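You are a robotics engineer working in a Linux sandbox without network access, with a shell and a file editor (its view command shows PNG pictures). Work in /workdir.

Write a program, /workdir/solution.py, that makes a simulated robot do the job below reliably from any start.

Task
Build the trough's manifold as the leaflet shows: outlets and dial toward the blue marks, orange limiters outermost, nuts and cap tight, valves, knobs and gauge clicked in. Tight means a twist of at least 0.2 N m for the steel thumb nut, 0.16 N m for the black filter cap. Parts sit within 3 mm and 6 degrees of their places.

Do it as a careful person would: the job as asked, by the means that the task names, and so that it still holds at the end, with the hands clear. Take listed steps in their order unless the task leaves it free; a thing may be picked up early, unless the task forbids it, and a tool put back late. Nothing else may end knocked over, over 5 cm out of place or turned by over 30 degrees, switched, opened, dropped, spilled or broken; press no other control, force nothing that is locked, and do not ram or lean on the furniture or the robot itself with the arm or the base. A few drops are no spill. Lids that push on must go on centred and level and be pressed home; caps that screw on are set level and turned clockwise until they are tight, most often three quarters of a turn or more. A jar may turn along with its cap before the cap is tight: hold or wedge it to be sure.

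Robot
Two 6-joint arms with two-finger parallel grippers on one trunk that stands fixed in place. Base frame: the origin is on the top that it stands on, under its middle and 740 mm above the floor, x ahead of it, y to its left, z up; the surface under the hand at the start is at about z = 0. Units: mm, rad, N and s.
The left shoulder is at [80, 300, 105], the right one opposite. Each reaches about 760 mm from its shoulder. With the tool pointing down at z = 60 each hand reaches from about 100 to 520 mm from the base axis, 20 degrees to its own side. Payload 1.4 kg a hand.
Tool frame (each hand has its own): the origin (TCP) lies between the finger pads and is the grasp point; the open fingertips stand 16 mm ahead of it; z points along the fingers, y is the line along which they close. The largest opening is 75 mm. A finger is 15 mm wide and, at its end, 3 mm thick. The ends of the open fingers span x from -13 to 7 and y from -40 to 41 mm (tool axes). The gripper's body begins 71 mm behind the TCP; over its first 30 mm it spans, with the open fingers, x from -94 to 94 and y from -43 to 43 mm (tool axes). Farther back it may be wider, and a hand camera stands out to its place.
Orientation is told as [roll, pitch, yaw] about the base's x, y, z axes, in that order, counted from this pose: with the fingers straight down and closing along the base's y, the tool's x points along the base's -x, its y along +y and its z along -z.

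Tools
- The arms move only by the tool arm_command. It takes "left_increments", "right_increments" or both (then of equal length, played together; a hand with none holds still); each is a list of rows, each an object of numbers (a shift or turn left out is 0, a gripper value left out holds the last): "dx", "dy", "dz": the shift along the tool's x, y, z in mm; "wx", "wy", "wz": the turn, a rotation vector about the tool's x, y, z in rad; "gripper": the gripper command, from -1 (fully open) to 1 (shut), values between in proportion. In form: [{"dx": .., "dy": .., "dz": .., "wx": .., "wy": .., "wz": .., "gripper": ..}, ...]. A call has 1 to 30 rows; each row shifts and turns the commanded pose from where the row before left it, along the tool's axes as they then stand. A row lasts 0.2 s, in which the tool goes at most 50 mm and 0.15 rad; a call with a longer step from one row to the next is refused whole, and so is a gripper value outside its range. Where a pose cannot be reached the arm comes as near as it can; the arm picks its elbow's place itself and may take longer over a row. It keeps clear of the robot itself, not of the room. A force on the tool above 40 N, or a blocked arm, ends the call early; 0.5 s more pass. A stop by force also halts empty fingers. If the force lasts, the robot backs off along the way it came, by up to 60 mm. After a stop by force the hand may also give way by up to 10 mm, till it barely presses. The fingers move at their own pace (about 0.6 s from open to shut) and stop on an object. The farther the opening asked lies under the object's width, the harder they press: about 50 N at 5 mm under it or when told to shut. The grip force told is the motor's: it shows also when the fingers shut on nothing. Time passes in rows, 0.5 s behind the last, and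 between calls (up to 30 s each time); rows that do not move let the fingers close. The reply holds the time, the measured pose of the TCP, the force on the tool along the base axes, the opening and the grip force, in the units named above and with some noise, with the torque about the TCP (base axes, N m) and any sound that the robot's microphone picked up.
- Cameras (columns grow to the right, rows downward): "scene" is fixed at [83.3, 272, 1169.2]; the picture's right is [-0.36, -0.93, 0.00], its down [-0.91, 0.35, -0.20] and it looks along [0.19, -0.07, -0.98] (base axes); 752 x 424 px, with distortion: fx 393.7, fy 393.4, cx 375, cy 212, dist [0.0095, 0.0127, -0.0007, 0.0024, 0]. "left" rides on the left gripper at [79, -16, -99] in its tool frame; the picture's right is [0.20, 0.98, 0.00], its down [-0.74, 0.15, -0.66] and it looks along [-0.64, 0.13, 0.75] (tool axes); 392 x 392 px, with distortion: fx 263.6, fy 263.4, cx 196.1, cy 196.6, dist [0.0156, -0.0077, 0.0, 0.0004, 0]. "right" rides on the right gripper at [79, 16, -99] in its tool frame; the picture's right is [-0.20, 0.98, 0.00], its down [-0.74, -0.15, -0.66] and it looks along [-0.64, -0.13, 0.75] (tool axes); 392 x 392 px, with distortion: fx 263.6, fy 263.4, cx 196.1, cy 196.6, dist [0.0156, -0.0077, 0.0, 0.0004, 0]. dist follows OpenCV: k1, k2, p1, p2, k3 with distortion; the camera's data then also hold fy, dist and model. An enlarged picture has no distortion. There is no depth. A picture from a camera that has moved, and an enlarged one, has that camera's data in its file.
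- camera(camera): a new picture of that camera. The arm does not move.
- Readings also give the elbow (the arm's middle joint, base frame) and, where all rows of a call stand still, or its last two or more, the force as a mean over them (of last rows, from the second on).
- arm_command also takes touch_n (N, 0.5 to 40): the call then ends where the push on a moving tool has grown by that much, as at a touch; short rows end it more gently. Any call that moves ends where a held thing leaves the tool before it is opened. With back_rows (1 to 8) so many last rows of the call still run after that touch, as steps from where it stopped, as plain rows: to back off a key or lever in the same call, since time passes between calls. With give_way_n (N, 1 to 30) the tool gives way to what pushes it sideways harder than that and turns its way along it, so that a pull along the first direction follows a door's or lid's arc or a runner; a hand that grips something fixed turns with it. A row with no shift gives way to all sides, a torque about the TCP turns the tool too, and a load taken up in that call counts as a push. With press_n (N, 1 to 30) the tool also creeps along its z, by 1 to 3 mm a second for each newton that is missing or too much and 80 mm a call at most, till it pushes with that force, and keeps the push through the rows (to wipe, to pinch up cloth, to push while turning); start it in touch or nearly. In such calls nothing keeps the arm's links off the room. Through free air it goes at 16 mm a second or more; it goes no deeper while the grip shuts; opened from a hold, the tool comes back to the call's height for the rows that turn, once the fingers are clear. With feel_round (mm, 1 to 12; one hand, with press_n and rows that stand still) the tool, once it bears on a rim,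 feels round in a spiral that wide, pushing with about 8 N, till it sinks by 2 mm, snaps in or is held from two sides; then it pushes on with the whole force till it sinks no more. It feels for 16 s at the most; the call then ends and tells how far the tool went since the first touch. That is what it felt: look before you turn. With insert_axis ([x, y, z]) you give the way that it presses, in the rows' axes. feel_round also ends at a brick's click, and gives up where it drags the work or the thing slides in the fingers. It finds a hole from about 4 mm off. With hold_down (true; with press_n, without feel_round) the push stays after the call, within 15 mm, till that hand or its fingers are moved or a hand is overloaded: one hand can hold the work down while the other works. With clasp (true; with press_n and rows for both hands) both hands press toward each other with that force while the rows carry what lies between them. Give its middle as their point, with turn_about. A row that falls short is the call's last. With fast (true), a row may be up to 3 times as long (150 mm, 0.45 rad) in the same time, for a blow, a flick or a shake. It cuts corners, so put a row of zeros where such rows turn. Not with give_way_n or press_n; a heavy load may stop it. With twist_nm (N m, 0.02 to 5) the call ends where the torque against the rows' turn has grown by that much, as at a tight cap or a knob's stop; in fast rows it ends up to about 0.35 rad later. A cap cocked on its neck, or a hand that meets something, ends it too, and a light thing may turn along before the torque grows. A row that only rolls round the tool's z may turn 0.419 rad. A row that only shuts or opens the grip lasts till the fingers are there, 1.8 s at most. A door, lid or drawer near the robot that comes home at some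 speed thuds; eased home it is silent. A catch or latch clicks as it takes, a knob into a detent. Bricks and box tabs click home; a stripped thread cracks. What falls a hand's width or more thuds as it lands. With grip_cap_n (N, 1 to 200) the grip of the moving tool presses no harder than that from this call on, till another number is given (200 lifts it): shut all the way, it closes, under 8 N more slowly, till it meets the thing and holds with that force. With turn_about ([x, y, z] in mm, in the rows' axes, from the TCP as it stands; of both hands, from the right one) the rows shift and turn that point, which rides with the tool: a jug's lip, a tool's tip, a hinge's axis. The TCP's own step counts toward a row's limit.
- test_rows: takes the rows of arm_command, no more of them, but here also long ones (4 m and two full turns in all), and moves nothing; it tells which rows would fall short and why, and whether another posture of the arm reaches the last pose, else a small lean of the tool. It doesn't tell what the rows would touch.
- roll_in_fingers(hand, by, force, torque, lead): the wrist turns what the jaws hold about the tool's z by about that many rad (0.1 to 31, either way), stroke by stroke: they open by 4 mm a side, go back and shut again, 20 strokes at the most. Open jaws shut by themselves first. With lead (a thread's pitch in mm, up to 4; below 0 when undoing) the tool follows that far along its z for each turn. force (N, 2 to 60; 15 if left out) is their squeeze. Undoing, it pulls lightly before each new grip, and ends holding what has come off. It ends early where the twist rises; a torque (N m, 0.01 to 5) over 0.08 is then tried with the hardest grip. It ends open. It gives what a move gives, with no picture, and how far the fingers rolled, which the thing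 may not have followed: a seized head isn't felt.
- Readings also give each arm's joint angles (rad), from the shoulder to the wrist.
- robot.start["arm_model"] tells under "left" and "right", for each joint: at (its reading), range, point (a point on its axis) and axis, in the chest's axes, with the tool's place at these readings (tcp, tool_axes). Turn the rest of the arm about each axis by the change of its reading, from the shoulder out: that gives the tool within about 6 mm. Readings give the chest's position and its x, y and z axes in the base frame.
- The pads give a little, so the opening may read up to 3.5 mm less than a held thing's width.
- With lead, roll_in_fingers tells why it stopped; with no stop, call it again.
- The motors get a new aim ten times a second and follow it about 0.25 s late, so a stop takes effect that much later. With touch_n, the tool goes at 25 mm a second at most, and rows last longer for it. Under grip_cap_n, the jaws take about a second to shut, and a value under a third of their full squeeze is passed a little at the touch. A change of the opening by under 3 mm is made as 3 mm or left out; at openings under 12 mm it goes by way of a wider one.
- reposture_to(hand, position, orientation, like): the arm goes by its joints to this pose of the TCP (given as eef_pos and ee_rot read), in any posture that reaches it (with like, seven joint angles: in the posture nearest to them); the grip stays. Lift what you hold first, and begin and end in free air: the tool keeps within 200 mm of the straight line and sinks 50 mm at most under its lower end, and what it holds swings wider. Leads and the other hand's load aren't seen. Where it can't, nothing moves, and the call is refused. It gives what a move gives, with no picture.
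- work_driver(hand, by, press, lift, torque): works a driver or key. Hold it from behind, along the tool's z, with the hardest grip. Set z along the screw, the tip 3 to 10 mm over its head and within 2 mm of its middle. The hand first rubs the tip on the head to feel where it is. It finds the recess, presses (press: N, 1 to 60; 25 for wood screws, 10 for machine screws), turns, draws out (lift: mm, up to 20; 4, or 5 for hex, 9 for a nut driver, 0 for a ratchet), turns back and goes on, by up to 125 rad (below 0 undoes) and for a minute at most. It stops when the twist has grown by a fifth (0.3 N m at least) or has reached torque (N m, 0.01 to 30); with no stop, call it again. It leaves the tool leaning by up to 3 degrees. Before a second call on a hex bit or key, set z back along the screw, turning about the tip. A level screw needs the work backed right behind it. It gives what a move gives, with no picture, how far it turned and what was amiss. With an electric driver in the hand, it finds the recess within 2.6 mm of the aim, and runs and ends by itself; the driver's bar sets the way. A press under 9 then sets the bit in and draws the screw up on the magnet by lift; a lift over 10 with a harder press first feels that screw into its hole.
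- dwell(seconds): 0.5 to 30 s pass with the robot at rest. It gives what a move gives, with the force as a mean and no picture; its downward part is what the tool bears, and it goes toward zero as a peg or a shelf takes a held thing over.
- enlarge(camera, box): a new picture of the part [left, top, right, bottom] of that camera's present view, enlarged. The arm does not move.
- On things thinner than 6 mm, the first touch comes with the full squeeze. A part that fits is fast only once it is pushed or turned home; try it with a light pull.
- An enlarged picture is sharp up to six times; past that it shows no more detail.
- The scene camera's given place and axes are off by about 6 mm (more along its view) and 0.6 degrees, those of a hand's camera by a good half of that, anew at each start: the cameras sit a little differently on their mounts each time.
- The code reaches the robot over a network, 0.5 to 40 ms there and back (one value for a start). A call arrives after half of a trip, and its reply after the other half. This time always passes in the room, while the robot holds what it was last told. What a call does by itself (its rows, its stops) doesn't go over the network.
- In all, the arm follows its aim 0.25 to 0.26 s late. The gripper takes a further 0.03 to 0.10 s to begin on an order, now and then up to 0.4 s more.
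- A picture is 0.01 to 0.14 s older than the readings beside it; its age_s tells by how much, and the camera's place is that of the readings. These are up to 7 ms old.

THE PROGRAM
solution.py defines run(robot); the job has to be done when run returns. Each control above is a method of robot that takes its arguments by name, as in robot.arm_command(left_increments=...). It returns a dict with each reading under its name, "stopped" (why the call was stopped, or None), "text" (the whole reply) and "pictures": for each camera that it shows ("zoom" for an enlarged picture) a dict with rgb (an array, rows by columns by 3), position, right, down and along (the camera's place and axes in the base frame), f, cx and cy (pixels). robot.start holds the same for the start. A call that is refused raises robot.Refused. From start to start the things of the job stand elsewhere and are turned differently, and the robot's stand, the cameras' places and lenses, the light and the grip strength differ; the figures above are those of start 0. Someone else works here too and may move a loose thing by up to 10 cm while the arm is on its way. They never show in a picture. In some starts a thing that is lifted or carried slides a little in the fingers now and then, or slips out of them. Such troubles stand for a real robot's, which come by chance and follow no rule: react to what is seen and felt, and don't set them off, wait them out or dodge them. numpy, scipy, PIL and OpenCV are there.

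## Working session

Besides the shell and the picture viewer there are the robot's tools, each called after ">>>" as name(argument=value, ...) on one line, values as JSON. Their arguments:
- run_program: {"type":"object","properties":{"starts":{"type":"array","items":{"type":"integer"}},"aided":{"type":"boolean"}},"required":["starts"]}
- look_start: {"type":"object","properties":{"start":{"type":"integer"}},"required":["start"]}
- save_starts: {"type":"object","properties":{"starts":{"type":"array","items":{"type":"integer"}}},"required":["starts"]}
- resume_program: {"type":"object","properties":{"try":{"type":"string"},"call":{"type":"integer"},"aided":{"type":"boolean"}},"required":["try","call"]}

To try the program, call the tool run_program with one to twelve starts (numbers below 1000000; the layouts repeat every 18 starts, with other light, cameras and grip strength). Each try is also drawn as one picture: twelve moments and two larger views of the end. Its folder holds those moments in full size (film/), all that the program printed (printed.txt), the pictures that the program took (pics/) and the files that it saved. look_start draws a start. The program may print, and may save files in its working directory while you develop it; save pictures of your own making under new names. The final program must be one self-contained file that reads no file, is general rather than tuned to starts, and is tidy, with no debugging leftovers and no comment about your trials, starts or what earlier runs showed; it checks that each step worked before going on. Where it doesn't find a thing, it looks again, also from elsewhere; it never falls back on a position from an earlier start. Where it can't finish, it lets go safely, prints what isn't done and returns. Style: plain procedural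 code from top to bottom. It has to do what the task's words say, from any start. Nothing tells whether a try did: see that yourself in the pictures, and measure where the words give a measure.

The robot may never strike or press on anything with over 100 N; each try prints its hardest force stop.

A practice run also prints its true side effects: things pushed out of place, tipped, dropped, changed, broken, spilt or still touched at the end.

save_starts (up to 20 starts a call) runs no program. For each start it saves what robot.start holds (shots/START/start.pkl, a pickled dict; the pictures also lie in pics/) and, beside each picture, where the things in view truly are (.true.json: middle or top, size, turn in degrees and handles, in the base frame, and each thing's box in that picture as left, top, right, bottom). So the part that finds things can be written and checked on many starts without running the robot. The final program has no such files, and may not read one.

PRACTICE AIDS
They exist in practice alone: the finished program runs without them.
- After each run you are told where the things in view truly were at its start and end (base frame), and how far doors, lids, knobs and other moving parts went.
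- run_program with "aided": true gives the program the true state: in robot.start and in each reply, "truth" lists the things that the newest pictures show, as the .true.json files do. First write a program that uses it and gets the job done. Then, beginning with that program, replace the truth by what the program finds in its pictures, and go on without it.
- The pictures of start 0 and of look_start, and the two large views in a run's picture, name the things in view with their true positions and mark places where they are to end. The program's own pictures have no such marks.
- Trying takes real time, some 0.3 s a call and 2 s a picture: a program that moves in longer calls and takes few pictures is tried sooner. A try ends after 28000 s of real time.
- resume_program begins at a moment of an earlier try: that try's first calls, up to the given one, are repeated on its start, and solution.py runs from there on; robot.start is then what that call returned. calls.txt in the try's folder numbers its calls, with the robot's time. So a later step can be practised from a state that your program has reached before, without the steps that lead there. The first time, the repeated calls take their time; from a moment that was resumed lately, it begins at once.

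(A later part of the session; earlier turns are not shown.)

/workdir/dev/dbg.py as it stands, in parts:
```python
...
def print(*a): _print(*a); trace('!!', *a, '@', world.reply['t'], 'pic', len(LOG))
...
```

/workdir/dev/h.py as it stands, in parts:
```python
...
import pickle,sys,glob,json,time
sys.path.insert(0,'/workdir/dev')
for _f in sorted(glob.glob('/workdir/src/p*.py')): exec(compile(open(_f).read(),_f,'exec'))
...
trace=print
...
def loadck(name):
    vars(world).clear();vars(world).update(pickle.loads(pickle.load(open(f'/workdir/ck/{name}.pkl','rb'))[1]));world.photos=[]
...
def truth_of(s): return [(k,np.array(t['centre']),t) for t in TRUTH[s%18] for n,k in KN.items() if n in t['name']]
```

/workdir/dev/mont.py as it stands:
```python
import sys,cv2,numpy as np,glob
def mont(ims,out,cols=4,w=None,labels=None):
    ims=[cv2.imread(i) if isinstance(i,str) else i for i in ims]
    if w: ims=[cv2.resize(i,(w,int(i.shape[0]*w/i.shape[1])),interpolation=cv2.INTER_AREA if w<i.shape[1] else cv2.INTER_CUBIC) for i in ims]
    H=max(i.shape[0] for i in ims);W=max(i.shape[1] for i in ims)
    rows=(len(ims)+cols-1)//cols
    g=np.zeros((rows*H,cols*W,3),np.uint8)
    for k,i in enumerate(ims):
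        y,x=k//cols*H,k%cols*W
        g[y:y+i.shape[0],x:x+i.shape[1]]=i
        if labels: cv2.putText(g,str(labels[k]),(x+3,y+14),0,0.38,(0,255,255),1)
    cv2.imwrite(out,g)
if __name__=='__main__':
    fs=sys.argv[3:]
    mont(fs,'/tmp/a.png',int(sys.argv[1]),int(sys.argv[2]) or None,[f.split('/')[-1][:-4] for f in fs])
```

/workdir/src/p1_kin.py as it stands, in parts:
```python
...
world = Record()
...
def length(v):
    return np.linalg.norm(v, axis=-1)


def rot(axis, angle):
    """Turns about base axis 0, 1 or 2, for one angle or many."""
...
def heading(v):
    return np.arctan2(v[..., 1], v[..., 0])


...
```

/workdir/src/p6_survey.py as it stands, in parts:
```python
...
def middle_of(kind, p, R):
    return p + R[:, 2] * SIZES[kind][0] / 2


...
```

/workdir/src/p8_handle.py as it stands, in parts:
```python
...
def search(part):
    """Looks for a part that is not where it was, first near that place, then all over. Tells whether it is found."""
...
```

>>> run_program(starts=[1,2,3,4,6,8,9,12,13,14,15,16])

```text
start 1: the program ran to its end; ended at 234 s after 249 calls; force stops 0; side effects: none; picture: runs/032_start1/film.png
truly, at the start (base frame, mm): brass manifold pipe middle [416.0, 334.0, 27.0], turned -98.0 degrees; orange flow limiter middle [391.0, 99.0, 9.0], turned 97.0 degrees; green flow limiter middle [157.0, 320.0, 9.0], turned -65.0 degrees; green flow limiter middle [121.0, 200.0, 9.0], turned -112.0 degrees; orange flow limiter middle [-12.0, 149.0, 9.0], turned -118.0 degrees; steel thumb nut middle [158.0, 770.0, 11.0], turned 65.0 degrees; steel thumb nut middle [118.0, 581.0, 11.0], turned -137.0 degrees; black filter cap middle [536.0, 608.0, 14.0], turned -173.0 degrees; white valve head middle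 [329.0, 50.0, 15.0], turned -159.0 degrees; blue valve knob middle [505.0, -59.0, 8.0], turned 70.0 degrees; white valve head middle [164.0, 46.0, 12.0], turned -180.0 degrees; blue valve knob middle [56.0, -161.0, 8.0], turned -39.0 degrees; white valve head middle [96.0, 119.0, 12.0], turned -36.0 degrees; white valve head middle [303.0, -168.0, 12.0], turned 15.0 degrees; blue valve knob middle [456.0, -147.0, 8.0], turned 8.0 degrees; pressure gauge middle [290.0, 602.0, 11.0], turned -146.0 degrees
truly, at the end (base frame, mm): brass manifold pipe middle [416.0, 334.0, 27.0], turned -98.0 degrees; orange flow limiter middle [391.0, 99.0, 9.0], turned 97.0 degrees; green flow limiter middle [157.0, 320.0, 9.0], turned -65.0 degrees; green flow limiter middle [121.0, 200.0, 9.0], turned -112.0 degrees; orange flow limiter middle [-12.0, 149.0, 9.0], turned -118.0 degrees; steel thumb nut middle [158.0, 770.0, 11.0], turned 65.0 degrees; steel thumb nut middle [118.0, 581.0, 11.0], turned -137.0 degrees; white valve head middle [329.0, 50.0, 15.0], turned -159.0 degrees; blue valve knob middle [505.0, -59.0, 8.0], turned 70.0 degrees; white valve head middle [164.0, 46.0, 12.0], turned -180.0 degrees; blue valve knob middle [56.0, -161.0, 8.0], turned -39.0 degrees; white valve head middle [96.0, 119.0, 12.0], turned -36.0 degrees; blue valve knob middle [491.0, 64.0, 8.0], turned 76.0 degrees; white valve head middle [303.0, -168.0, 12.0], turned 15.0 degrees; blue valve knob middle [456.0, -147.0, 8.0], turned 8.0 degrees; pressure gauge middle [290.0, 602.0, 11.0], turned -146.0 degrees
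LIMIT

start 2: the program ran to its end; ended at 222 s after 241 calls; force stops 0; side effects: none; picture: runs/032_start2/film.png
truly, at the start (base frame, mm): brass manifold pipe middle [447.0, 287.0, 27.0], turned -90.0 degrees; mesh filter middle [342.0, 539.0, 20.0], turned 107.0 degrees; orange flow limiter middle [219.0, 141.0, 9.0], turned -174.0 degrees; green flow limiter middle [338.0, -30.0, 9.0], turned -173.0 degrees; green flow limiter middle [325.0, -128.0, 9.0], turned -57.0 degrees; orange flow limiter middle [577.0, -82.0, 9.0], turned 6.0 degrees; steel thumb nut middle [200.0, 263.0, 11.0], turned 167.0 degrees; steel thumb nut middle [579.0, 515.0, 11.0], turned 151.0 degrees; black filter cap middle [274.0, 616.0, 14.0], turned 101.0 degrees; white valve head middle [474.0, -83.0, 12.0], turned 108.0 degrees; blue valve knob middle [245.0, -123.0, 8.0], turned 70.0 degrees; white valve head middle [110.0, 201.0, 12.0], turned -70.0 degrees; blue valve knob middle [187.0, -41.0, 8.0], turned 133.0 degrees; white valve head middle [226.0, 92.0, 12.0], turned 80.0 degrees; blue valve knob middle [146.0, 126.0, 8.0], turned 125.0 degrees; white valve head middle [490.0, 38.0, 12.0], turned -94.0 degrees
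truly, at the end (base frame, mm): brass manifold pipe middle [447.0, 287.0, 27.0], turned -90.0 degrees; mesh filter middle [342.0, 539.0, 20.0], turned 107.0 degrees; orange flow limiter middle [219.0, 141.0, 9.0], turned -174.0 degrees; green flow limiter middle [338.0, -30.0, 9.0], turned -173.0 degrees; green flow limiter middle [325.0, -128.0, 9.0], turned -57.0 degrees; orange flow limiter middle [577.0, -82.0, 9.0], turned 6.0 degrees; steel thumb nut middle [200.0, 263.0, 11.0], turned 167.0 degrees; steel thumb nut middle [579.0, 515.0, 11.0], turned 151.0 degrees; black filter cap middle [274.0, 616.0, 14.0], turned 101.0 degrees; white valve head middle [474.0, -83.0, 12.0], turned 108.0 degrees; blue valve knob middle [245.0, -123.0, 8.0], turned 70.0 degrees; white valve head middle [110.0, 201.0, 12.0], turned -70.0 degrees; blue valve knob middle [187.0, -41.0, 8.0], turned 133.0 degrees; white valve head middle [226.0, 92.0, 12.0], turned 80.0 degrees; blue valve knob middle [146.0, 126.0, 8.0], turned 125.0 degrees; white valve head middle [490.0, 38.0, 12.0], turned -94.0 degrees
LIMIT

start 3: the program ran to its end; ended at 219 s after 251 calls; force stops 0; side effects: none; picture: runs/032_start3/film.png
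truly, at the start (base frame, mm): brass manifold pipe middle [468.0, 257.0, 27.0], turned -97.0 degrees; mesh filter middle [219.0, 635.0, 20.0], turned 105.0 degrees; orange flow limiter middle [353.0, -140.0, 9.0], turned 156.0 degrees; green flow limiter middle [493.0, -180.0, 9.0], turned -140.0 degrees; green flow limiter middle [284.0, -105.0, 9.0], turned 148.0 degrees; orange flow limiter middle [485.0, -253.0, 9.0], turned -80.0 degrees; steel thumb nut middle [517.0, 503.0, 11.0], turned 159.0 degrees; steel thumb nut middle [300.0, 492.0, 11.0], turned -4.0 degrees; black filter cap middle [383.0, 555.0, 14.0], turned -98.0 degrees; white valve head middle [230.0, 299.0, 12.0], turned 161.0 degrees; blue valve knob middle [314.0, -50.0, 8.0], turned 78.0 degrees; white valve head middle [492.0, -98.0, 12.0], turned -136.0 degrees; blue valve knob middle [588.0, -177.0, 8.0], turned -139.0 degrees; white valve head middle [584.0, -69.0, 12.0], turned -8.0 degrees; blue valve knob middle [434.0, -277.0, 8.0], turned -106.0 degrees; white valve head middle [423.0, -13.0, 12.0], turned -106.0 degrees
truly, at the end (base frame, mm): brass manifold pipe middle [468.0, 257.0, 27.0], turned -97.0 degrees; mesh filter middle [219.0, 635.0, 20.0], turned 105.0 degrees; orange flow limiter middle [353.0, -140.0, 9.0], turned 156.0 degrees; green flow limiter middle [493.0, -180.0, 9.0], turned -140.0 degrees; green flow limiter middle [284.0, -105.0, 9.0], turned 148.0 degrees; orange flow limiter middle [485.0, -253.0, 9.0], turned -80.0 degrees; steel thumb nut middle [517.0, 503.0, 11.0], turned 159.0 degrees; steel thumb nut middle [300.0, 492.0, 11.0], turned -4.0 degrees; black filter cap middle [383.0, 555.0, 14.0], turned -98.0 degrees; white valve head middle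 [230.0, 299.0, 12.0], turned 161.0 degrees; blue valve knob middle [314.0, -50.0, 8.0], turned 78.0 degrees; white valve head middle [492.0, -98.0, 12.0], turned -136.0 degrees; blue valve knob middle [588.0, -177.0, 8.0], turned -139.0 degrees; white valve head middle [584.0, -69.0, 12.0], turned -8.0 degrees; blue valve knob middle [434.0, -277.0, 8.0], turned -106.0 degrees; white valve head middle [423.0, -13.0, 12.0], turned -106.0 degrees
LIMIT

start 4: the program ran to its end; ended at 352 s after 366 calls; force stops 0; side effects: none; picture: runs/032_start4/film.png
truly, at the start (base frame, mm): brass manifold pipe middle [440.0, 271.0, 27.0], turned -88.0 degrees; mesh filter middle [344.0, 673.0, 20.0], turned 18.0 degrees; orange flow limiter middle [243.0, -85.0, 9.0], turned 100.0 degrees; green flow limiter middle [140.0, -195.0, 9.0], turned -89.0 degrees; green flow limiter middle [260.0, -208.0, 9.0], turned -12.0 degrees; orange flow limiter middle [507.0, -203.0, 9.0], turned -2.0 degrees; steel thumb nut middle [143.0, 448.0, 11.0], turned 49.0 degrees; steel thumb nut middle [278.0, 598.0, 11.0], turned -125.0 degrees; black filter cap middle [25.0, 533.0, 14.0], turned 84.0 degrees; white valve head middle [147.0, 126.0, 12.0], turned -139.0 degrees; blue valve knob middle [491.0, -73.0, 8.0], turned -156.0 degrees; white valve head middle [233.0, 0.0, 12.0], turned 161.0 degrees; blue valve knob middle [591.0, -22.0, 8.0], turned -132.0 degrees; white valve head middle [63.0, -70.0, 12.0], turned -21.0 degrees; blue valve knob middle [294.0, -159.0, 8.0], turned 74.0 degrees; white valve head middle [167.0, 216.0, 12.0], turned 177.0 degrees
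truly, at the end (base frame, mm): brass manifold pipe middle [440.0, 271.0, 27.0], turned -88.0 degrees; mesh filter middle [344.0, 673.0, 20.0], turned 18.0 degrees; orange flow limiter middle [243.0, -85.0, 9.0], turned 100.0 degrees; green flow limiter middle [140.0, -195.0, 9.0], turned -89.0 degrees; green flow limiter middle [260.0, -208.0, 9.0], turned -12.0 degrees; orange flow limiter middle [507.0, -203.0, 9.0], turned -2.0 degrees; steel thumb nut middle [143.0, 448.0, 11.0], turned 49.0 degrees; steel thumb nut middle [278.0, 598.0, 11.0], turned -125.0 degrees; black filter cap middle [25.0, 533.0, 14.0], turned 84.0 degrees; white valve head middle [147.0, 126.0, 12.0], turned -139.0 degrees; blue valve knob middle [491.0, -73.0, 8.0], turned -156.0 degrees; white valve head middle [172.0, -58.0, 12.0], turned -8.0 degrees; blue valve knob middle [591.0, -22.0, 8.0], turned -132.0 degrees; white valve head middle [63.0, -70.0, 12.0], turned -21.0 degrees; blue valve knob middle [294.0, -159.0, 8.0], turned 74.0 degrees; white valve head middle [167.0, 216.0, 12.0], turned 177.0 degrees
LIMIT

start 6: the program ran to its end; ended at 246 s after 246 calls; force stops 0; side effects: none; picture: runs/032_start6/film.png
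truly, at the start (base frame, mm): brass manifold pipe middle [480.0, 67.0, 27.0], turned -91.0 degrees; mesh filter middle [503.0, 302.0, 20.0], turned -4.0 degrees; orange flow limiter middle [181.0, 3.0, 9.0], turned 117.0 degrees; green flow limiter middle [503.0, -393.0, 9.0], turned -151.0 degrees; green flow limiter middle [549.0, -246.0, 9.0], turned -33.0 degrees; orange flow limiter middle [170.0, -317.0, 9.0], turned 97.0 degrees; steel thumb nut middle [242.0, 439.0, 11.0], turned -22.0 degrees; steel thumb nut middle [258.0, 324.0, 11.0], turned 119.0 degrees; black filter cap middle [142.0, 216.0, 14.0], turned 66.0 degrees; white valve head middle [495.0, -343.0, 12.0], turned -68.0 degrees; blue valve knob middle [222.0, 80.0, 8.0], turned -41.0 degrees; white valve head middle [220.0, -362.0, 12.0], turned -22.0 degrees; blue valve knob middle [237.0, -149.0, 8.0], turned 84.0 degrees; white valve head middle [239.0, -254.0, 12.0], turned 57.0 degrees; blue valve knob middle [114.0, -47.0, 8.0], turned 11.0 degrees; white valve head middle [482.0, -232.0, 12.0], turned 171.0 degrees
truly, at the end (base frame, mm): brass manifold pipe middle [480.0, 67.0, 27.0], turned -91.0 degrees; green flow limiter middle [503.0, -393.0, 9.0], turned -151.0 degrees; green flow limiter middle [549.0, -246.0, 9.0], turned -33.0 degrees; orange flow limiter middle [170.0, -317.0, 9.0], turned 97.0 degrees; steel thumb nut middle [242.0, 439.0, 11.0], turned -22.0 degrees; black filter cap middle [142.0, 216.0, 14.0], turned 66.0 degrees; white valve head middle [495.0, -343.0, 12.0], turned -68.0 degrees; white valve head middle [220.0, -362.0, 12.0], turned -22.0 degrees; blue valve knob middle [237.0, -149.0, 8.0], turned 84.0 degrees; white valve head middle [239.0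, -254.0, 12.0], turned 57.0 degrees; blue valve knob middle [114.0, -47.0, 8.0], turned 11.0 degrees; white valve head middle [482.0, -232.0, 12.0], turned 171.0 degrees; blue valve knob middle [303.0, -314.0, 8.0], turned -97.0 degrees; manifold board middle [327.0, 60.0, 18.0], turned -90.0 degrees; white dryer cover middle [415.0, -565.0, 56.0], turned -90.0 degrees; air nozzle middle [255.0, -610.0, 21.0], turned -90.0 degrees
LIMIT

start 8: the program ran to its end; ended at 240 s after 257 calls; force stops 0; side effects: none; picture: runs/032_start8/film.png
truly, at the start (base frame, mm): brass manifold pipe middle [464.0, 183.0, 27.0], turned -96.0 degrees; orange flow limiter middle [591.0, -204.0, 9.0], turned 85.0 degrees; green flow limiter middle [242.0, -281.0, 9.0], turned 80.0 degrees; green flow limiter middle [491.0, -97.0, 9.0], turned -77.0 degrees; orange flow limiter middle [484.0, -219.0, 9.0], turned 118.0 degrees; steel thumb nut middle [262.0, 434.0, 11.0], turned -35.0 degrees; steel thumb nut middle [405.0, 522.0, 11.0], turned -112.0 degrees; black filter cap middle [390.0, 617.0, 14.0], turned 147.0 degrees; white valve head middle [74.0, -102.0, 12.0], turned -139.0 degrees; blue valve knob middle [203.0, -214.0, 8.0], turned -56.0 degrees; white valve head middle [661.0, -171.0, 12.0], turned 21.0 degrees; white valve head middle [173.0, 155.0, 12.0], turned -126.0 degrees; blue valve knob middle [483.0, -46.0, 8.0], turned 157.0 degrees; white valve head middle [224.0, -84.0, 12.0], turned -47.0 degrees; blue valve knob middle [277.0, -193.0, 8.0], turned 174.0 degrees; pressure gauge middle [337.0, 433.0, 11.0], turned -171.0 degrees
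truly, at the end (base frame, mm): brass manifold pipe middle [464.0, 183.0, 27.0], turned -96.0 degrees; mesh filter middle [487.0, 411.0, 20.0], turned -8.0 degrees; orange flow limiter middle [591.0, -204.0, 9.0], turned 85.0 degrees; green flow limiter middle [242.0, -281.0, 9.0], turned 80.0 degrees; green flow limiter middle [491.0, -97.0, 9.0], turned -77.0 degrees; orange flow limiter middle [484.0, -219.0, 9.0], turned 118.0 degrees; steel thumb nut middle [262.0, 434.0, 11.0], turned -35.0 degrees; steel thumb nut middle [405.0, 522.0, 11.0], turned -112.0 degrees; black filter cap middle [390.0, 617.0, 14.0], turned 147.0 degrees; blue valve knob middle [203.0, -214.0, 8.0], turned -56.0 degrees; white valve head middle [661.0, -171.0, 12.0], turned 21.0 degrees; blue valve knob middle [224.0, -15.0, 8.0], turned -90.0 degrees; white valve head middle [173.0, 155.0, 12.0], turned -126.0 degrees; blue valve knob middle [483.0, -46.0, 8.0], turned 157.0 degrees; white valve head middle [224.0, -84.0, 12.0], turned -47.0 degrees; blue valve knob middle [277.0, -193.0, 8.0], turned 174.0 degrees
LIMIT

start 9: the program ran to its end; ended at 213 s after 250 calls; force stops 0; side effects: none; picture: runs/032_start9/film.png
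truly, at the start (base frame, mm): brass manifold pipe middle [474.0, 138.0, 27.0], turned -88.0 degrees; orange flow limiter middle [221.0, 85.0, 9.0], turned 68.0 degrees; green flow limiter middle [91.0, -182.0, 9.0], turned -36.0 degrees; green flow limiter middle [268.0, -274.0, 9.0], turned 75.0 degrees; orange flow limiter middle [379.0, -70.0, 9.0], turned 130.0 degrees; steel thumb nut middle [441.0, 505.0, 12.0], turned -6.0 degrees; steel thumb nut middle [396.0, 446.0, 11.0], turned 161.0 degrees; black filter cap middle [370.0, 541.0, 14.0], turned 116.0 degrees; white valve head middle [197.0, -186.0, 12.0], turned 20.0 degrees; blue valve knob middle [545.0, -135.0, 8.0], turned 84.0 degrees; white valve head middle [607.0, -85.0, 12.0], turned 148.0 degrees; blue valve knob middle [159.0, 66.0, 8.0], turned 20.0 degrees; white valve head middle [354.0, -178.0, 12.0], turned 9.0 degrees; blue valve knob middle [552.0, -265.0, 8.0], turned 139.0 degrees; white valve head middle [268.0, -339.0, 12.0], turned -69.0 degrees; blue valve knob middle [315.0, -105.0, 8.0], turned 156.0 degrees
truly, at the end (base frame, mm): brass manifold pipe middle [474.0, 138.0, 27.0], turned -88.0 degrees; mesh filter middle [142.0, 452.0, 20.0], turned -6.0 degrees; orange flow limiter middle [221.0, 85.0, 9.0], turned 68.0 degrees; green flow limiter middle [91.0, -182.0, 9.0], turned -36.0 degrees; green flow limiter middle [268.0, -274.0, 9.0], turned 75.0 degrees; steel thumb nut middle [441.0, 505.0, 12.0], turned -6.0 degrees; steel thumb nut middle [396.0, 446.0, 11.0], turned 161.0 degrees; black filter cap middle [370.0, 541.0, 14.0], turned 116.0 degrees; white valve head middle [197.0, -186.0, 12.0], turned 20.0 degrees; blue valve knob middle [545.0, -135.0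, 8.0], turned 84.0 degrees; white valve head middle [607.0, -85.0, 12.0], turned 148.0 degrees; blue valve knob middle [159.0, 66.0, 8.0], turned 20.0 degrees; blue valve knob middle [552.0, -265.0, 8.0], turned 139.0 degrees; white valve head middle [268.0, -339.0, 12.0], turned -69.0 degrees; pressure gauge middle [437.0, 379.0, 11.0], turned -94.0 degrees; manifold board middle [327.0, 160.0, 18.0], turned -90.0 degrees
LIMIT

start 12: the program ran to its end; ended at 351 s after 391 calls; force stops 0; side effects: none; picture: runs/032_start12/film.png
truly, at the start (base frame, mm): brass manifold pipe middle [406.0, 218.0, 27.0], turned -89.0 degrees; mesh filter middle [416.0, 444.0, 20.0], turned 3.0 degrees; green flow limiter middle [185.0, -154.0, 9.0], turned -67.0 degrees; green flow limiter middle [477.0, -74.0, 9.0], turned 3.0 degrees; orange flow limiter middle [431.0, -14.0, 9.0], turned 160.0 degrees; steel thumb nut middle [46.0, 496.0, 11.0], turned 70.0 degrees; black filter cap middle [541.0, 508.0, 14.0], turned 25.0 degrees; white valve head middle [-4.0, -137.0, 12.0], turned -42.0 degrees; blue valve knob middle [276.0, -268.0, 8.0], turned 31.0 degrees; white valve head middle [172.0, 109.0, 12.0], turned 104.0 degrees; blue valve knob middle [182.0, -32.0, 8.0], turned -39.0 degrees; white valve head middle [459.0, -231.0, 12.0], turned 51.0 degrees; blue valve knob middle [275.0, -173.0, 8.0], turned 93.0 degrees; white valve head middle [425.0, -69.0, 12.0], turned -23.0 degrees; blue valve knob middle [533.0, -116.0, 8.0], turned -44.0 degrees; pressure gauge middle [293.0, 483.0, 11.0], turned -89.0 degrees
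truly, at the end (base frame, mm): brass manifold pipe middle [406.0, 218.0, 27.0], turned -89.0 degrees; mesh filter middle [416.0, 444.0, 20.0], turned 3.0 degrees; green flow limiter middle [477.0, -74.0, 9.0], turned 3.0 degrees; orange flow limiter middle [431.0, -14.0, 9.0], turned 160.0 degrees; steel thumb nut middle [46.0, 496.0, 11.0], turned 70.0 degrees; white valve head middle [-4.0, -137.0, 12.0], turned -42.0 degrees; blue valve knob middle [276.0, -268.0, 8.0], turned 31.0 degrees; white valve head middle [172.0, 109.0, 12.0], turned 104.0 degrees; blue valve knob middle [182.0, -32.0, 8.0], turned -39.0 degrees; white valve head middle [459.0, -231.0, 12.0], turned 51.0 degrees; blue valve knob middle [275.0, -173.0, 8.0], turned 93.0 degrees; white valve head middle [425.0, -69.0, 12.0], turned -23.0 degrees; blue valve knob middle [533.0, -116.0, 8.0], turned -44.0 degrees; pressure gauge middle [293.0, 483.0, 11.0], turned -89.0 degrees; manifold board middle [277.0, 210.0, 18.0], turned -90.0 degrees; white dryer cover middle [365.0, -415.0, 56.0], turned -90.0 degrees
LIMIT

start 13: the program ran to its end; ended at 240 s after 259 calls; force stops 0; side effects: none; picture: runs/032_start13/film.png
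truly, at the start (base frame, mm): brass manifold pipe middle [443.0, 297.0, 27.0], turned -93.0 degrees; mesh filter middle [518.0, 518.0, 20.0], turned -76.0 degrees; orange flow limiter middle [524.0, -16.0, 9.0], turned 67.0 degrees; green flow limiter middle [495.0, -105.0, 9.0], turned 8.0 degrees; green flow limiter middle [326.0, -44.0, 9.0], turned 57.0 degrees; orange flow limiter middle [208.0, 31.0, 9.0], turned 29.0 degrees; steel thumb nut middle [317.0, 708.0, 11.0], turned -96.0 degrees; steel thumb nut middle [199.0, 327.0, 11.0], turned 154.0 degrees; black filter cap middle [257.0, 573.0, 14.0], turned 28.0 degrees; white valve head middle [482.0, 35.0, 12.0], turned -47.0 degrees; blue valve knob middle [159.0, -198.0, 8.0], turned 62.0 degrees; white valve head middle [195.0, 184.0, 12.0], turned 97.0 degrees; blue valve knob middle [573.0, -123.0, 8.0], turned 103.0 degrees; white valve head middle [132.0, -130.0, 12.0], turned 177.0 degrees; blue valve knob middle [57.0, 77.0, 8.0], turned -77.0 degrees; white valve head middle [554.0, -214.0, 12.0], turned -152.0 degrees
truly, at the end (base frame, mm): brass manifold pipe middle [443.0, 297.0, 27.0], turned -93.0 degrees; mesh filter middle [518.0, 518.0, 20.0], turned -76.0 degrees; orange flow limiter middle [524.0, -16.0, 9.0], turned 67.0 degrees; green flow limiter middle [495.0, -105.0, 9.0], turned 8.0 degrees; green flow limiter middle [326.0, -44.0, 9.0], turned 57.0 degrees; orange flow limiter middle [208.0, 31.0, 9.0], turned 29.0 degrees; steel thumb nut middle [317.0, 708.0, 11.0], turned -96.0 degrees; steel thumb nut middle [199.0, 327.0, 11.0], turned 154.0 degrees; black filter cap middle [257.0, 573.0, 14.0], turned 28.0 degrees; white valve head middle [482.0, 35.0, 12.0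], turned -47.0 degrees; blue valve knob middle [159.0, -198.0, 8.0], turned 62.0 degrees; blue valve knob middle [573.0, -123.0, 8.0], turned 103.0 degrees; white valve head middle [132.0, -130.0, 12.0], turned 177.0 degrees; blue valve knob middle [57.0, 77.0, 8.0], turned -77.0 degrees; white valve head middle [554.0, -214.0, 12.0], turned -152.0 degrees; blue valve knob middle [636.0, -57.0, 8.0], turned -52.0 degrees
LIMIT

start 14: the program ran to its end; ended at 229 s after 251 calls; force stops 0; side effects: none; picture: runs/032_start14/film.png
truly, at the start (base frame, mm): brass manifold pipe middle [472.0, 404.0, 27.0], turned -84.0 degrees; orange flow limiter middle [210.0, 263.0, 9.0], turned -68.0 degrees; green flow limiter middle [202.0, -9.0, 9.0], turned -94.0 degrees; green flow limiter middle [641.0, 81.0, 9.0], turned -156.0 degrees; orange flow limiter middle [455.0, 143.0, 9.0], turned 22.0 degrees; steel thumb nut middle [99.0, 593.0, 11.0], turned 148.0 degrees; black filter cap middle [221.0, 708.0, 14.0], turned 64.0 degrees; white valve head middle [167.0, 85.0, 12.0], turned -115.0 degrees; blue valve knob middle [322.0, 111.0, 8.0], turned 1.0 degrees; white valve head middle [396.0, -110.0, 12.0], turned 125.0 degrees; blue valve knob middle [327.0, -48.0, 8.0], turned -139.0 degrees; white valve head middle [96.0, -62.0, 12.0], turned 175.0 degrees; blue valve knob middle [149.0, 14.0, 8.0], turned -88.0 degrees; pressure gauge middle [277.0, 833.0, 11.0], turned 54.0 degrees; white dryer cover middle [415.0, -265.0, 56.0], turned -90.0 degrees; manifold board middle [327.0, 360.0, 18.0], turned -90.0 degrees
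truly, at the end (base frame, mm): brass manifold pipe middle [472.0, 404.0, 27.0], turned -84.0 degrees; orange flow limiter middle [210.0, 263.0, 9.0], turned -68.0 degrees; green flow limiter middle [202.0, -9.0, 9.0], turned -94.0 degrees; green flow limiter middle [641.0, 81.0, 9.0], turned -156.0 degrees; orange flow limiter middle [455.0, 143.0, 9.0], turned 22.0 degrees; steel thumb nut middle [316.0, 749.0, 11.0], turned 68.0 degrees; steel thumb nut middle [99.0, 593.0, 11.0], turned 148.0 degrees; white valve head middle [167.0, 85.0, 12.0], turned -115.0 degrees; blue valve knob middle [322.0, 111.0, 8.0], turned 1.0 degrees; blue valve knob middle [327.0, -48.0, 8.0], turned -139.0 degrees; white valve head middle [96.0, -62.0, 12.0], turned 175.0 degrees; white valve head middle [545.0, -88.0, 12.0], turned 68.0 degrees; blue valve knob middle [149.0, 14.0, 8.0], turned -88.0 degrees; air nozzle middle [255.0, -310.0, 21.0], turned -90.0 degrees; white dryer cover middle [415.0, -265.0, 56.0], turned -90.0 degrees; red fuse carrier middle [265.0, -425.0, 16.0], turned -90.0 degrees
LIMIT

start 15: the program ran to its end; ended at 372 s after 401 calls; force stops 0; side effects: none; picture: runs/032_start15/film.png
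truly, at the start (base frame, mm): brass manifold pipe middle [462.0, 319.0, 27.0], turned -83.0 degrees; mesh filter middle [573.0, 640.0, 20.0], turned 85.0 degrees; orange flow limiter middle [242.0, 128.0, 9.0], turned -106.0 degrees; green flow limiter middle [300.0, 23.0, 9.0], turned -102.0 degrees; green flow limiter middle [206.0, -185.0, 9.0], turned -23.0 degrees; orange flow limiter middle [555.0, -57.0, 9.0], turned 160.0 degrees; steel thumb nut middle [301.0, 656.0, 11.0], turned -8.0 degrees; steel thumb nut middle [77.0, 488.0, 11.0], turned -104.0 degrees; black filter cap middle [272.0, 563.0, 14.0], turned 130.0 degrees; white valve head middle [371.0, -196.0, 12.0], turned -83.0 degrees; blue valve knob middle [172.0, 249.0, 8.0], turned 104.0 degrees; white valve head middle [196.0, -80.0, 12.0], turned -54.0 degrees; blue valve knob middle [125.0, 78.0, 8.0], turned -156.0 degrees; white valve head middle [343.0, -51.0, 12.0], turned -167.0 degrees; blue valve knob middle [573.0, -5.0, 8.0], turned -26.0 degrees; white valve head middle [317.0, -169.0, 12.0], turned -35.0 degrees
truly, at the end (base frame, mm): brass manifold pipe middle [462.0, 319.0, 27.0], turned -83.0 degrees; mesh filter middle [573.0, 640.0, 20.0], turned 85.0 degrees; orange flow limiter middle [242.0, 128.0, 9.0], turned -106.0 degrees; green flow limiter middle [300.0, 23.0, 9.0], turned -102.0 degrees; green flow limiter middle [206.0, -185.0, 9.0], turned -23.0 degrees; orange flow limiter middle [555.0, -57.0, 9.0], turned 160.0 degrees; steel thumb nut middle [301.0, 656.0, 11.0], turned -8.0 degrees; black filter cap middle [272.0, 563.0, 14.0], turned 130.0 degrees; white valve head middle [371.0, -196.0, 12.0], turned -83.0 degrees; blue valve knob middle [172.0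, 249.0, 8.0], turned 104.0 degrees; white valve head middle [196.0, -80.0, 12.0], turned -54.0 degrees; blue valve knob middle [125.0, 78.0, 8.0], turned -156.0 degrees; white valve head middle [343.0, -51.0, 12.0], turned -167.0 degrees; blue valve knob middle [573.0, -5.0, 8.0], turned -26.0 degrees; white valve head middle [317.0, -169.0, 12.0], turned -35.0 degrees; blue valve knob middle [614.0, -69.0, 8.0], turned 50.0 degrees
LIMIT

start 16: the program ran to its end; ended at 237 s after 234 calls; force stops 0; side effects: none; picture: runs/032_start16/film.png
truly, at the start (base frame, mm): brass manifold pipe middle [485.0, -52.0, 27.0], turned -89.0 degrees; mesh filter middle [340.0, 416.0, 20.0], turned -63.0 degrees; orange flow limiter middle [97.0, -453.0, 9.0], turned 173.0 degrees; green flow limiter middle [182.0, -513.0, 9.0], turned -154.0 degrees; green flow limiter middle [281.0, -543.0, 9.0], turned -78.0 degrees; orange flow limiter middle [238.0, -364.0, 9.0], turned -43.0 degrees; steel thumb nut middle [250.0, 229.0, 11.0], turned 155.0 degrees; steel thumb nut middle [189.0, 145.0, 11.0], turned 130.0 degrees; black filter cap middle [525.0, 279.0, 14.0], turned -132.0 degrees; white valve head middle [261.0, -428.0, 12.0], turned 154.0 degrees; blue valve knob middle [295.0, -342.0, 8.0], turned -57.0 degrees; white valve head middle [154.0, -310.0, 12.0], turned 71.0 degrees; blue valve knob middle [518.0, -300.0, 8.0], turned -18.0 degrees; white valve head middle [536.0, -398.0, 12.0], turned 111.0 degrees; blue valve knob middle [87.0, -155.0, 8.0], turned -90.0 degrees; white valve head middle [332.0, -466.0, 12.0], turned -79.0 degrees
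truly, at the end (base frame, mm): brass manifold pipe middle [485.0, -52.0, 27.0], turned -89.0 degrees; mesh filter middle [340.0, 416.0, 20.0], turned -63.0 degrees; orange flow limiter middle [97.0, -453.0, 9.0], turned 173.0 degrees; green flow limiter middle [182.0, -513.0, 9.0], turned -154.0 degrees; green flow limiter middle [281.0, -543.0, 9.0], turned -78.0 degrees; orange flow limiter middle [238.0, -364.0, 9.0], turned -43.0 degrees; black filter cap middle [525.0, 279.0, 14.0], turned -132.0 degrees; white valve head middle [261.0, -428.0, 12.0], turned 154.0 degrees; blue valve knob middle [295.0, -342.0, 8.0], turned -57.0 degrees; white valve head middle [154.0, -310.0, 12.0], turned 71.0 degrees; blue valve knob middle [518.0, -300.0, 8.0], turned -18.0 degrees; white valve head middle [536.0, -398.0, 12.0], turned 111.0 degrees; blue valve knob middle [87.0, -155.0, 8.0], turned -90.0 degrees; white valve head middle [332.0, -466.0, 12.0], turned -79.0 degrees; blue valve knob middle [629.0, -479.0, 8.0], turned -136.0 degrees; pressure gauge middle [92.0, 45.0, 11.0], turned -7.0 degrees
LIMIT
```

```bash
cd /workdir && cat > dev/sv.py <<'EOF'
import sys; sys.path.insert(0,'/workdir/dev')
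from h import *
import re
for f in sorted(glob.glob(f'/workdir/ck/{sys.argv[1]}_*_00*.pkl'),key=lambda f:int(re.search(r'start(\d+)',f)[1])):
    n=f.split('/')[-1][:-4]; s=int(re.search(r'start(\d+)',f)[1]); loadck(n)
    T=truth_of(s); out=[]; errs=[]
    for p in world.parts:
        if p.kind=='pipe': continue
        if p.p is None: out.append('MISSING '+p.kind); continue
        m=middle_of(p.kind,p.p,p.R); c=[length((t-m)[:2]) for k,t,_ in T if k==p.kind]
        d=min(c,default=999)
        if d>22: out.append(f'{p.kind}?{m[:2].round()}')
        else: errs.append(d)
    tr=open(f'/workdir/runs/{n.rsplit("_",1)[0]}/trace.txt').read()
    sup=[int(l.split()[-1]) for l in tr.split('\n') if re.sub(r'#\d+','',l).startswith('part ')][-19:]
    print(s,'t',world.reply['t'],'err',np.round([np.mean(errs),max(errs)],1),out,'minsup',sorted(sup)[:3],[re.sub(r'#\d+','',l)[:90] for l in tr.split('\n') if re.search('pipe \[|halted|!! Set|board',l)])
EOF
python dev/sv.py 032
```

```text
1 t 227.4 err [ 6.6 17.2] ['knob?[491.  66.]', 'filter?[228. 739.]'] minsup [6, 14, 16] ['board [284.2 315.4  12. ] [1000.     1.6    0. ] 0.8553477022821436', 'pipe [0.45, 0.57, 0.43, 0.33, 0.36, 0.36] [418.4 341.5   0. ]']
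2 t 215.2 err [12.  16.1] ['knob?[ 369. -225.]', 'gauge?[183. 553.]'] minsup [14, 30, 30] ['board [326.1 256.1  12. ] [999.9 -16.3   0. ] 0.8550947255059654', 'pipe [0.41, 0.55, 0.42, 0.32, 0.38, 0.34] [438.7 280.8  -0. ]']
3 t 212.4 err [14.7 20.2] ['gauge?[321. 578.]', 'knob?[ 316. -220.]'] minsup [7, 20, 22] ['board [334.5 203.3  12. ] [999.5 -31.1   0. ] 0.8447389527503567', 'pipe [0.37, 0.54, 0.39, 0.29, 0.32, 0.32] [469.  244.2  -0. ]']
4 t 344.8 err [ 9.2 16.2] ['gauge?[346. 533.]', 'knob?[302.   4.]'] minsup [6, 17, 17] ['board [332.  266.1  12. ] [999.7  24.7   0. ] 0.8567823070670745', 'pipe [0.38, 0.57, 0.4, 0.29, 0.35, 0.35] [436.6 280.3   0. ]']
6 t 238.7 err [14.4 20.6] ['knob?[ 295. -308.]', 'filter?[479. 311.]', 'gauge?[300. 392.]', 'nut?[232. 329.]', 'nut?[213. 445.]'] minsup [19, 23, 25] ['board [318.   67.3  12. ] [999.7  23.6   0. ] 0.8328321140003986', 'pipe [0.39, 0.55, 0.41, 0.29, 0.33, 0.36] [464.7  77.6   0. ]']
8 t 234.2 err [4.1 7.8] ['knob?[224. -18.]', 'filter?[488. 409.]'] minsup [18, 19, 25] ['board [335.6 156.9  12. ] [1000.    -3.5    0. ] 0.8278103889102186', 'pipe [0.38, 0.51, 0.41, 0.3, 0.33, 0.35] [465.9 181.1   0. ]']
9 t 208.1 err [ 8.9 15.5] ['gauge?[425. 386.]', 'filter?[135. 452.]'] minsup [9, 20, 23] ['board [330.9 166.1  12. ] [999.7  22.9   0. ] 0.8426319614291169', 'pipe [0.45, 0.58, 0.43, 0.34, 0.36, 0.34] [470.5 149.3   0. ]']
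12 t 344.1 err [10.5 17.4] ['gauge?[261. 493.]', 'knob?[531. -88.]', 'limiter?[475. -50.]', 'valve?[423. -47.]', 'limiter?[426.   8.]', 'cap?[506. 528.]', 'valve?[ 465. -208.]', 'limiter?[ 183. -210.]', 'filter?[388. 462.]', 'nut?[280. 581.]', 'nut?[ 14. 488.]'] minsup [6, 16, 25] ['board [268.5 221.5  12. ] [998.9  46.8   0. ] 0.8168936007724857', 'pipe [0.37, 0.58, 0.41, 0.31, 0.35, 0.31] [389.4 237.5  -0. ]']
13 t 233.3 err [ 6.1 10.1] ['gauge?[118. 634.]', 'knob?[635. -47.]'] minsup [14, 25, 27] ['board [331.1 265.1  12. ] [999.9  14.8   0. ] 0.8396864661184155', 'pipe [0.39, 0.51, 0.4, 0.31, 0.32, 0.33] [439.1 303.5  -0. ]']
14 t 221.9 err [ 7.5 16. ] ['valve?[537. -94.]', 'knob?[104. 127.]', 'filter?[113. 400.]', 'nut?[318. 749.]'] minsup [8, 14, 19] ['board [330.8 357.6  12. ] [1000.    -6.1    0. ] 0.8501384527348449', 'pipe [0.42, 0.54, 0.41, 0.3, 0.35, 0.35] [469.7 401.3  -0. ]']
15 t 365.3 err [13.2 21. ] ['knob?[601. -87.]', 'gauge?[ 98. 561.]'] minsup [9, 12, 25] ['board [331.9 252.3  12. ] [999.5 -32.3   0. ] 0.8582583619606138', 'pipe [0.4, 0.56, 0.4, 0.3, 0.32, 0.35] [460.  307.6  -0. ]']
16 t 231.4 err [ 8.5 13.3] ['gauge?[88. 44.]', 'knob?[ 637. -469.]'] minsup [10, 11, 16] ['board [335.6 -35.3  12. ] [999.7  23.5   0. ] 0.8181218026336357', 'pipe [0.4, 0.52, 0.42, 0.3, 0.31, 0.34] [486.3 -44.5  -0. ]']/workdir/dev/sv.py:16: SyntaxWarning: invalid escape sequence '\['
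  print(s,'t',world.reply['t'],'err',np.round([np.mean(errs),max(errs)],1),out,'minsup',sorted(sup)[:3],[re.sub(r'#\d+','',l)[:90] for l in tr.split('\n') if re.search('pipe \[|halted|!! Set|board',l)])
```

```bash
cd /workdir && cat > dev/sv.py <<'EOF'
import sys; sys.path.insert(0,'/workdir/dev')
from h import *
import re
for f in sorted(glob.glob(f'/workdir/ck/{sys.argv[1]}_*_00*.pkl'),key=lambda f:int(re.search(r'start(\d+)',f)[1])):
    n=f.split('/')[-1][:-4]; s=int(re.search(r'start(\d+)',f)[1]); loadck(n)
    T=truth_of(s); A=[];B=[];miss=[]
    Rb=world.board.R
    for p in world.parts:
        if p.kind=='pipe': continue
        if p.p is None: miss.append(p.kind); continue
        m=middle_of(p.kind,p.p,p.R)@Rb; c=[t for k,t,_ in T if k==p.kind and length((t-m)[:2])<25]
        if c: A.append(m[:2]);B.append(c[0][:2])
    A,B=np.array(A),np.array(B)
    r=least_squares(lambda x:(A@rot(2,x[2])[:2,:2].T+x[:2]-B).ravel(),np.zeros(3),loss='soft_l1')
    e=length(r.fun.reshape(-1,2))
    print(s,len(A),'shift',r.x[:2].round(),'boardyaw',round(heading(Rb[:,0])*1000),'resid yaw',round(r.x[2]*1000),'res',e.mean().round(1),e.max().round(1),miss,[ (a.errors[:6]*1000).round().astype(int).tolist() for a in world.arms])
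EOF
python dev/sv.py 032
```

```text
1 15 shift [ 2. -3.] boardyaw 2 resid yaw 0 res 4.6 13.3 [] [[-11, 14, -31, 35, -56, 41], [6, 9, -27, 6, -1, -65]]
2 15 shift [13. -2.] boardyaw -16 resid yaw -1 res 1.4 6.7 [] [[-2, 1, 3, 11, 32, 28], [3, -10, -3, 60, 21, 6]]
3 15 shift [4. 1.] boardyaw -31 resid yaw -4 res 2.0 8.2 [] [[4, 4, -1, -42, 90, 43], [-28, 4, -7, 62, 32, 70]]
4 15 shift [-3.  3.] boardyaw 25 resid yaw -2 res 1.3 3.8 [] [[29, -15, 10, -5, 0, -34], [29, -16, -1, -60, 1, -18]]
6 15 shift [16.  0.] boardyaw 24 resid yaw -1 res 1.4 2.6 [] [[26, 0, 24, 62, 11, 31], [28, -4, -4, 23, 8, 43]]
8 15 shift [0. 3.] boardyaw -3 resid yaw -1 res 2.1 4.1 [] [[2, -9, -24, 0, 14, 45], [-2, -19, 8, -5, 6, -55]]
9 15 shift [1. 2.] boardyaw 23 resid yaw -1 res 1.6 3.2 [] [[27, -3, -12, 11, 21, -6], [19, -13, -5, -29, -23, -36]]
12 15 shift [5. 2.] boardyaw 47 resid yaw -7 res 2.1 7.3 [] [[46, -24, 33, 53, -2, 17], [48, -12, -9, -37, -21, 35]]
13 15 shift [-1. -0.] boardyaw 15 resid yaw 2 res 1.1 2.3 [] [[27, -12, 1, -9, 32, 38], [18, -9, -10, -22, -8, 12]]
14 13 shift [ 7. -0.] boardyaw -6 resid yaw 4 res 2.8 15.9 [] [[-7, -1, 5, 2, -6, -26], [-17, -12, 0, 14, -29, -31]]
15 15 shift [12. -1.] boardyaw -32 resid yaw -4 res 2.0 3.3 [] [[-23, -8, 3, 3, 16, 7], [-33, -8, 1, 80, 4, -34]]
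16 15 shift [2. 3.] boardyaw 23 resid yaw 1 res 1.5 3.8 [] [[26, -6, -9, 31, 12, 32], [33, 9, -14, -19, 30, 11]]
```

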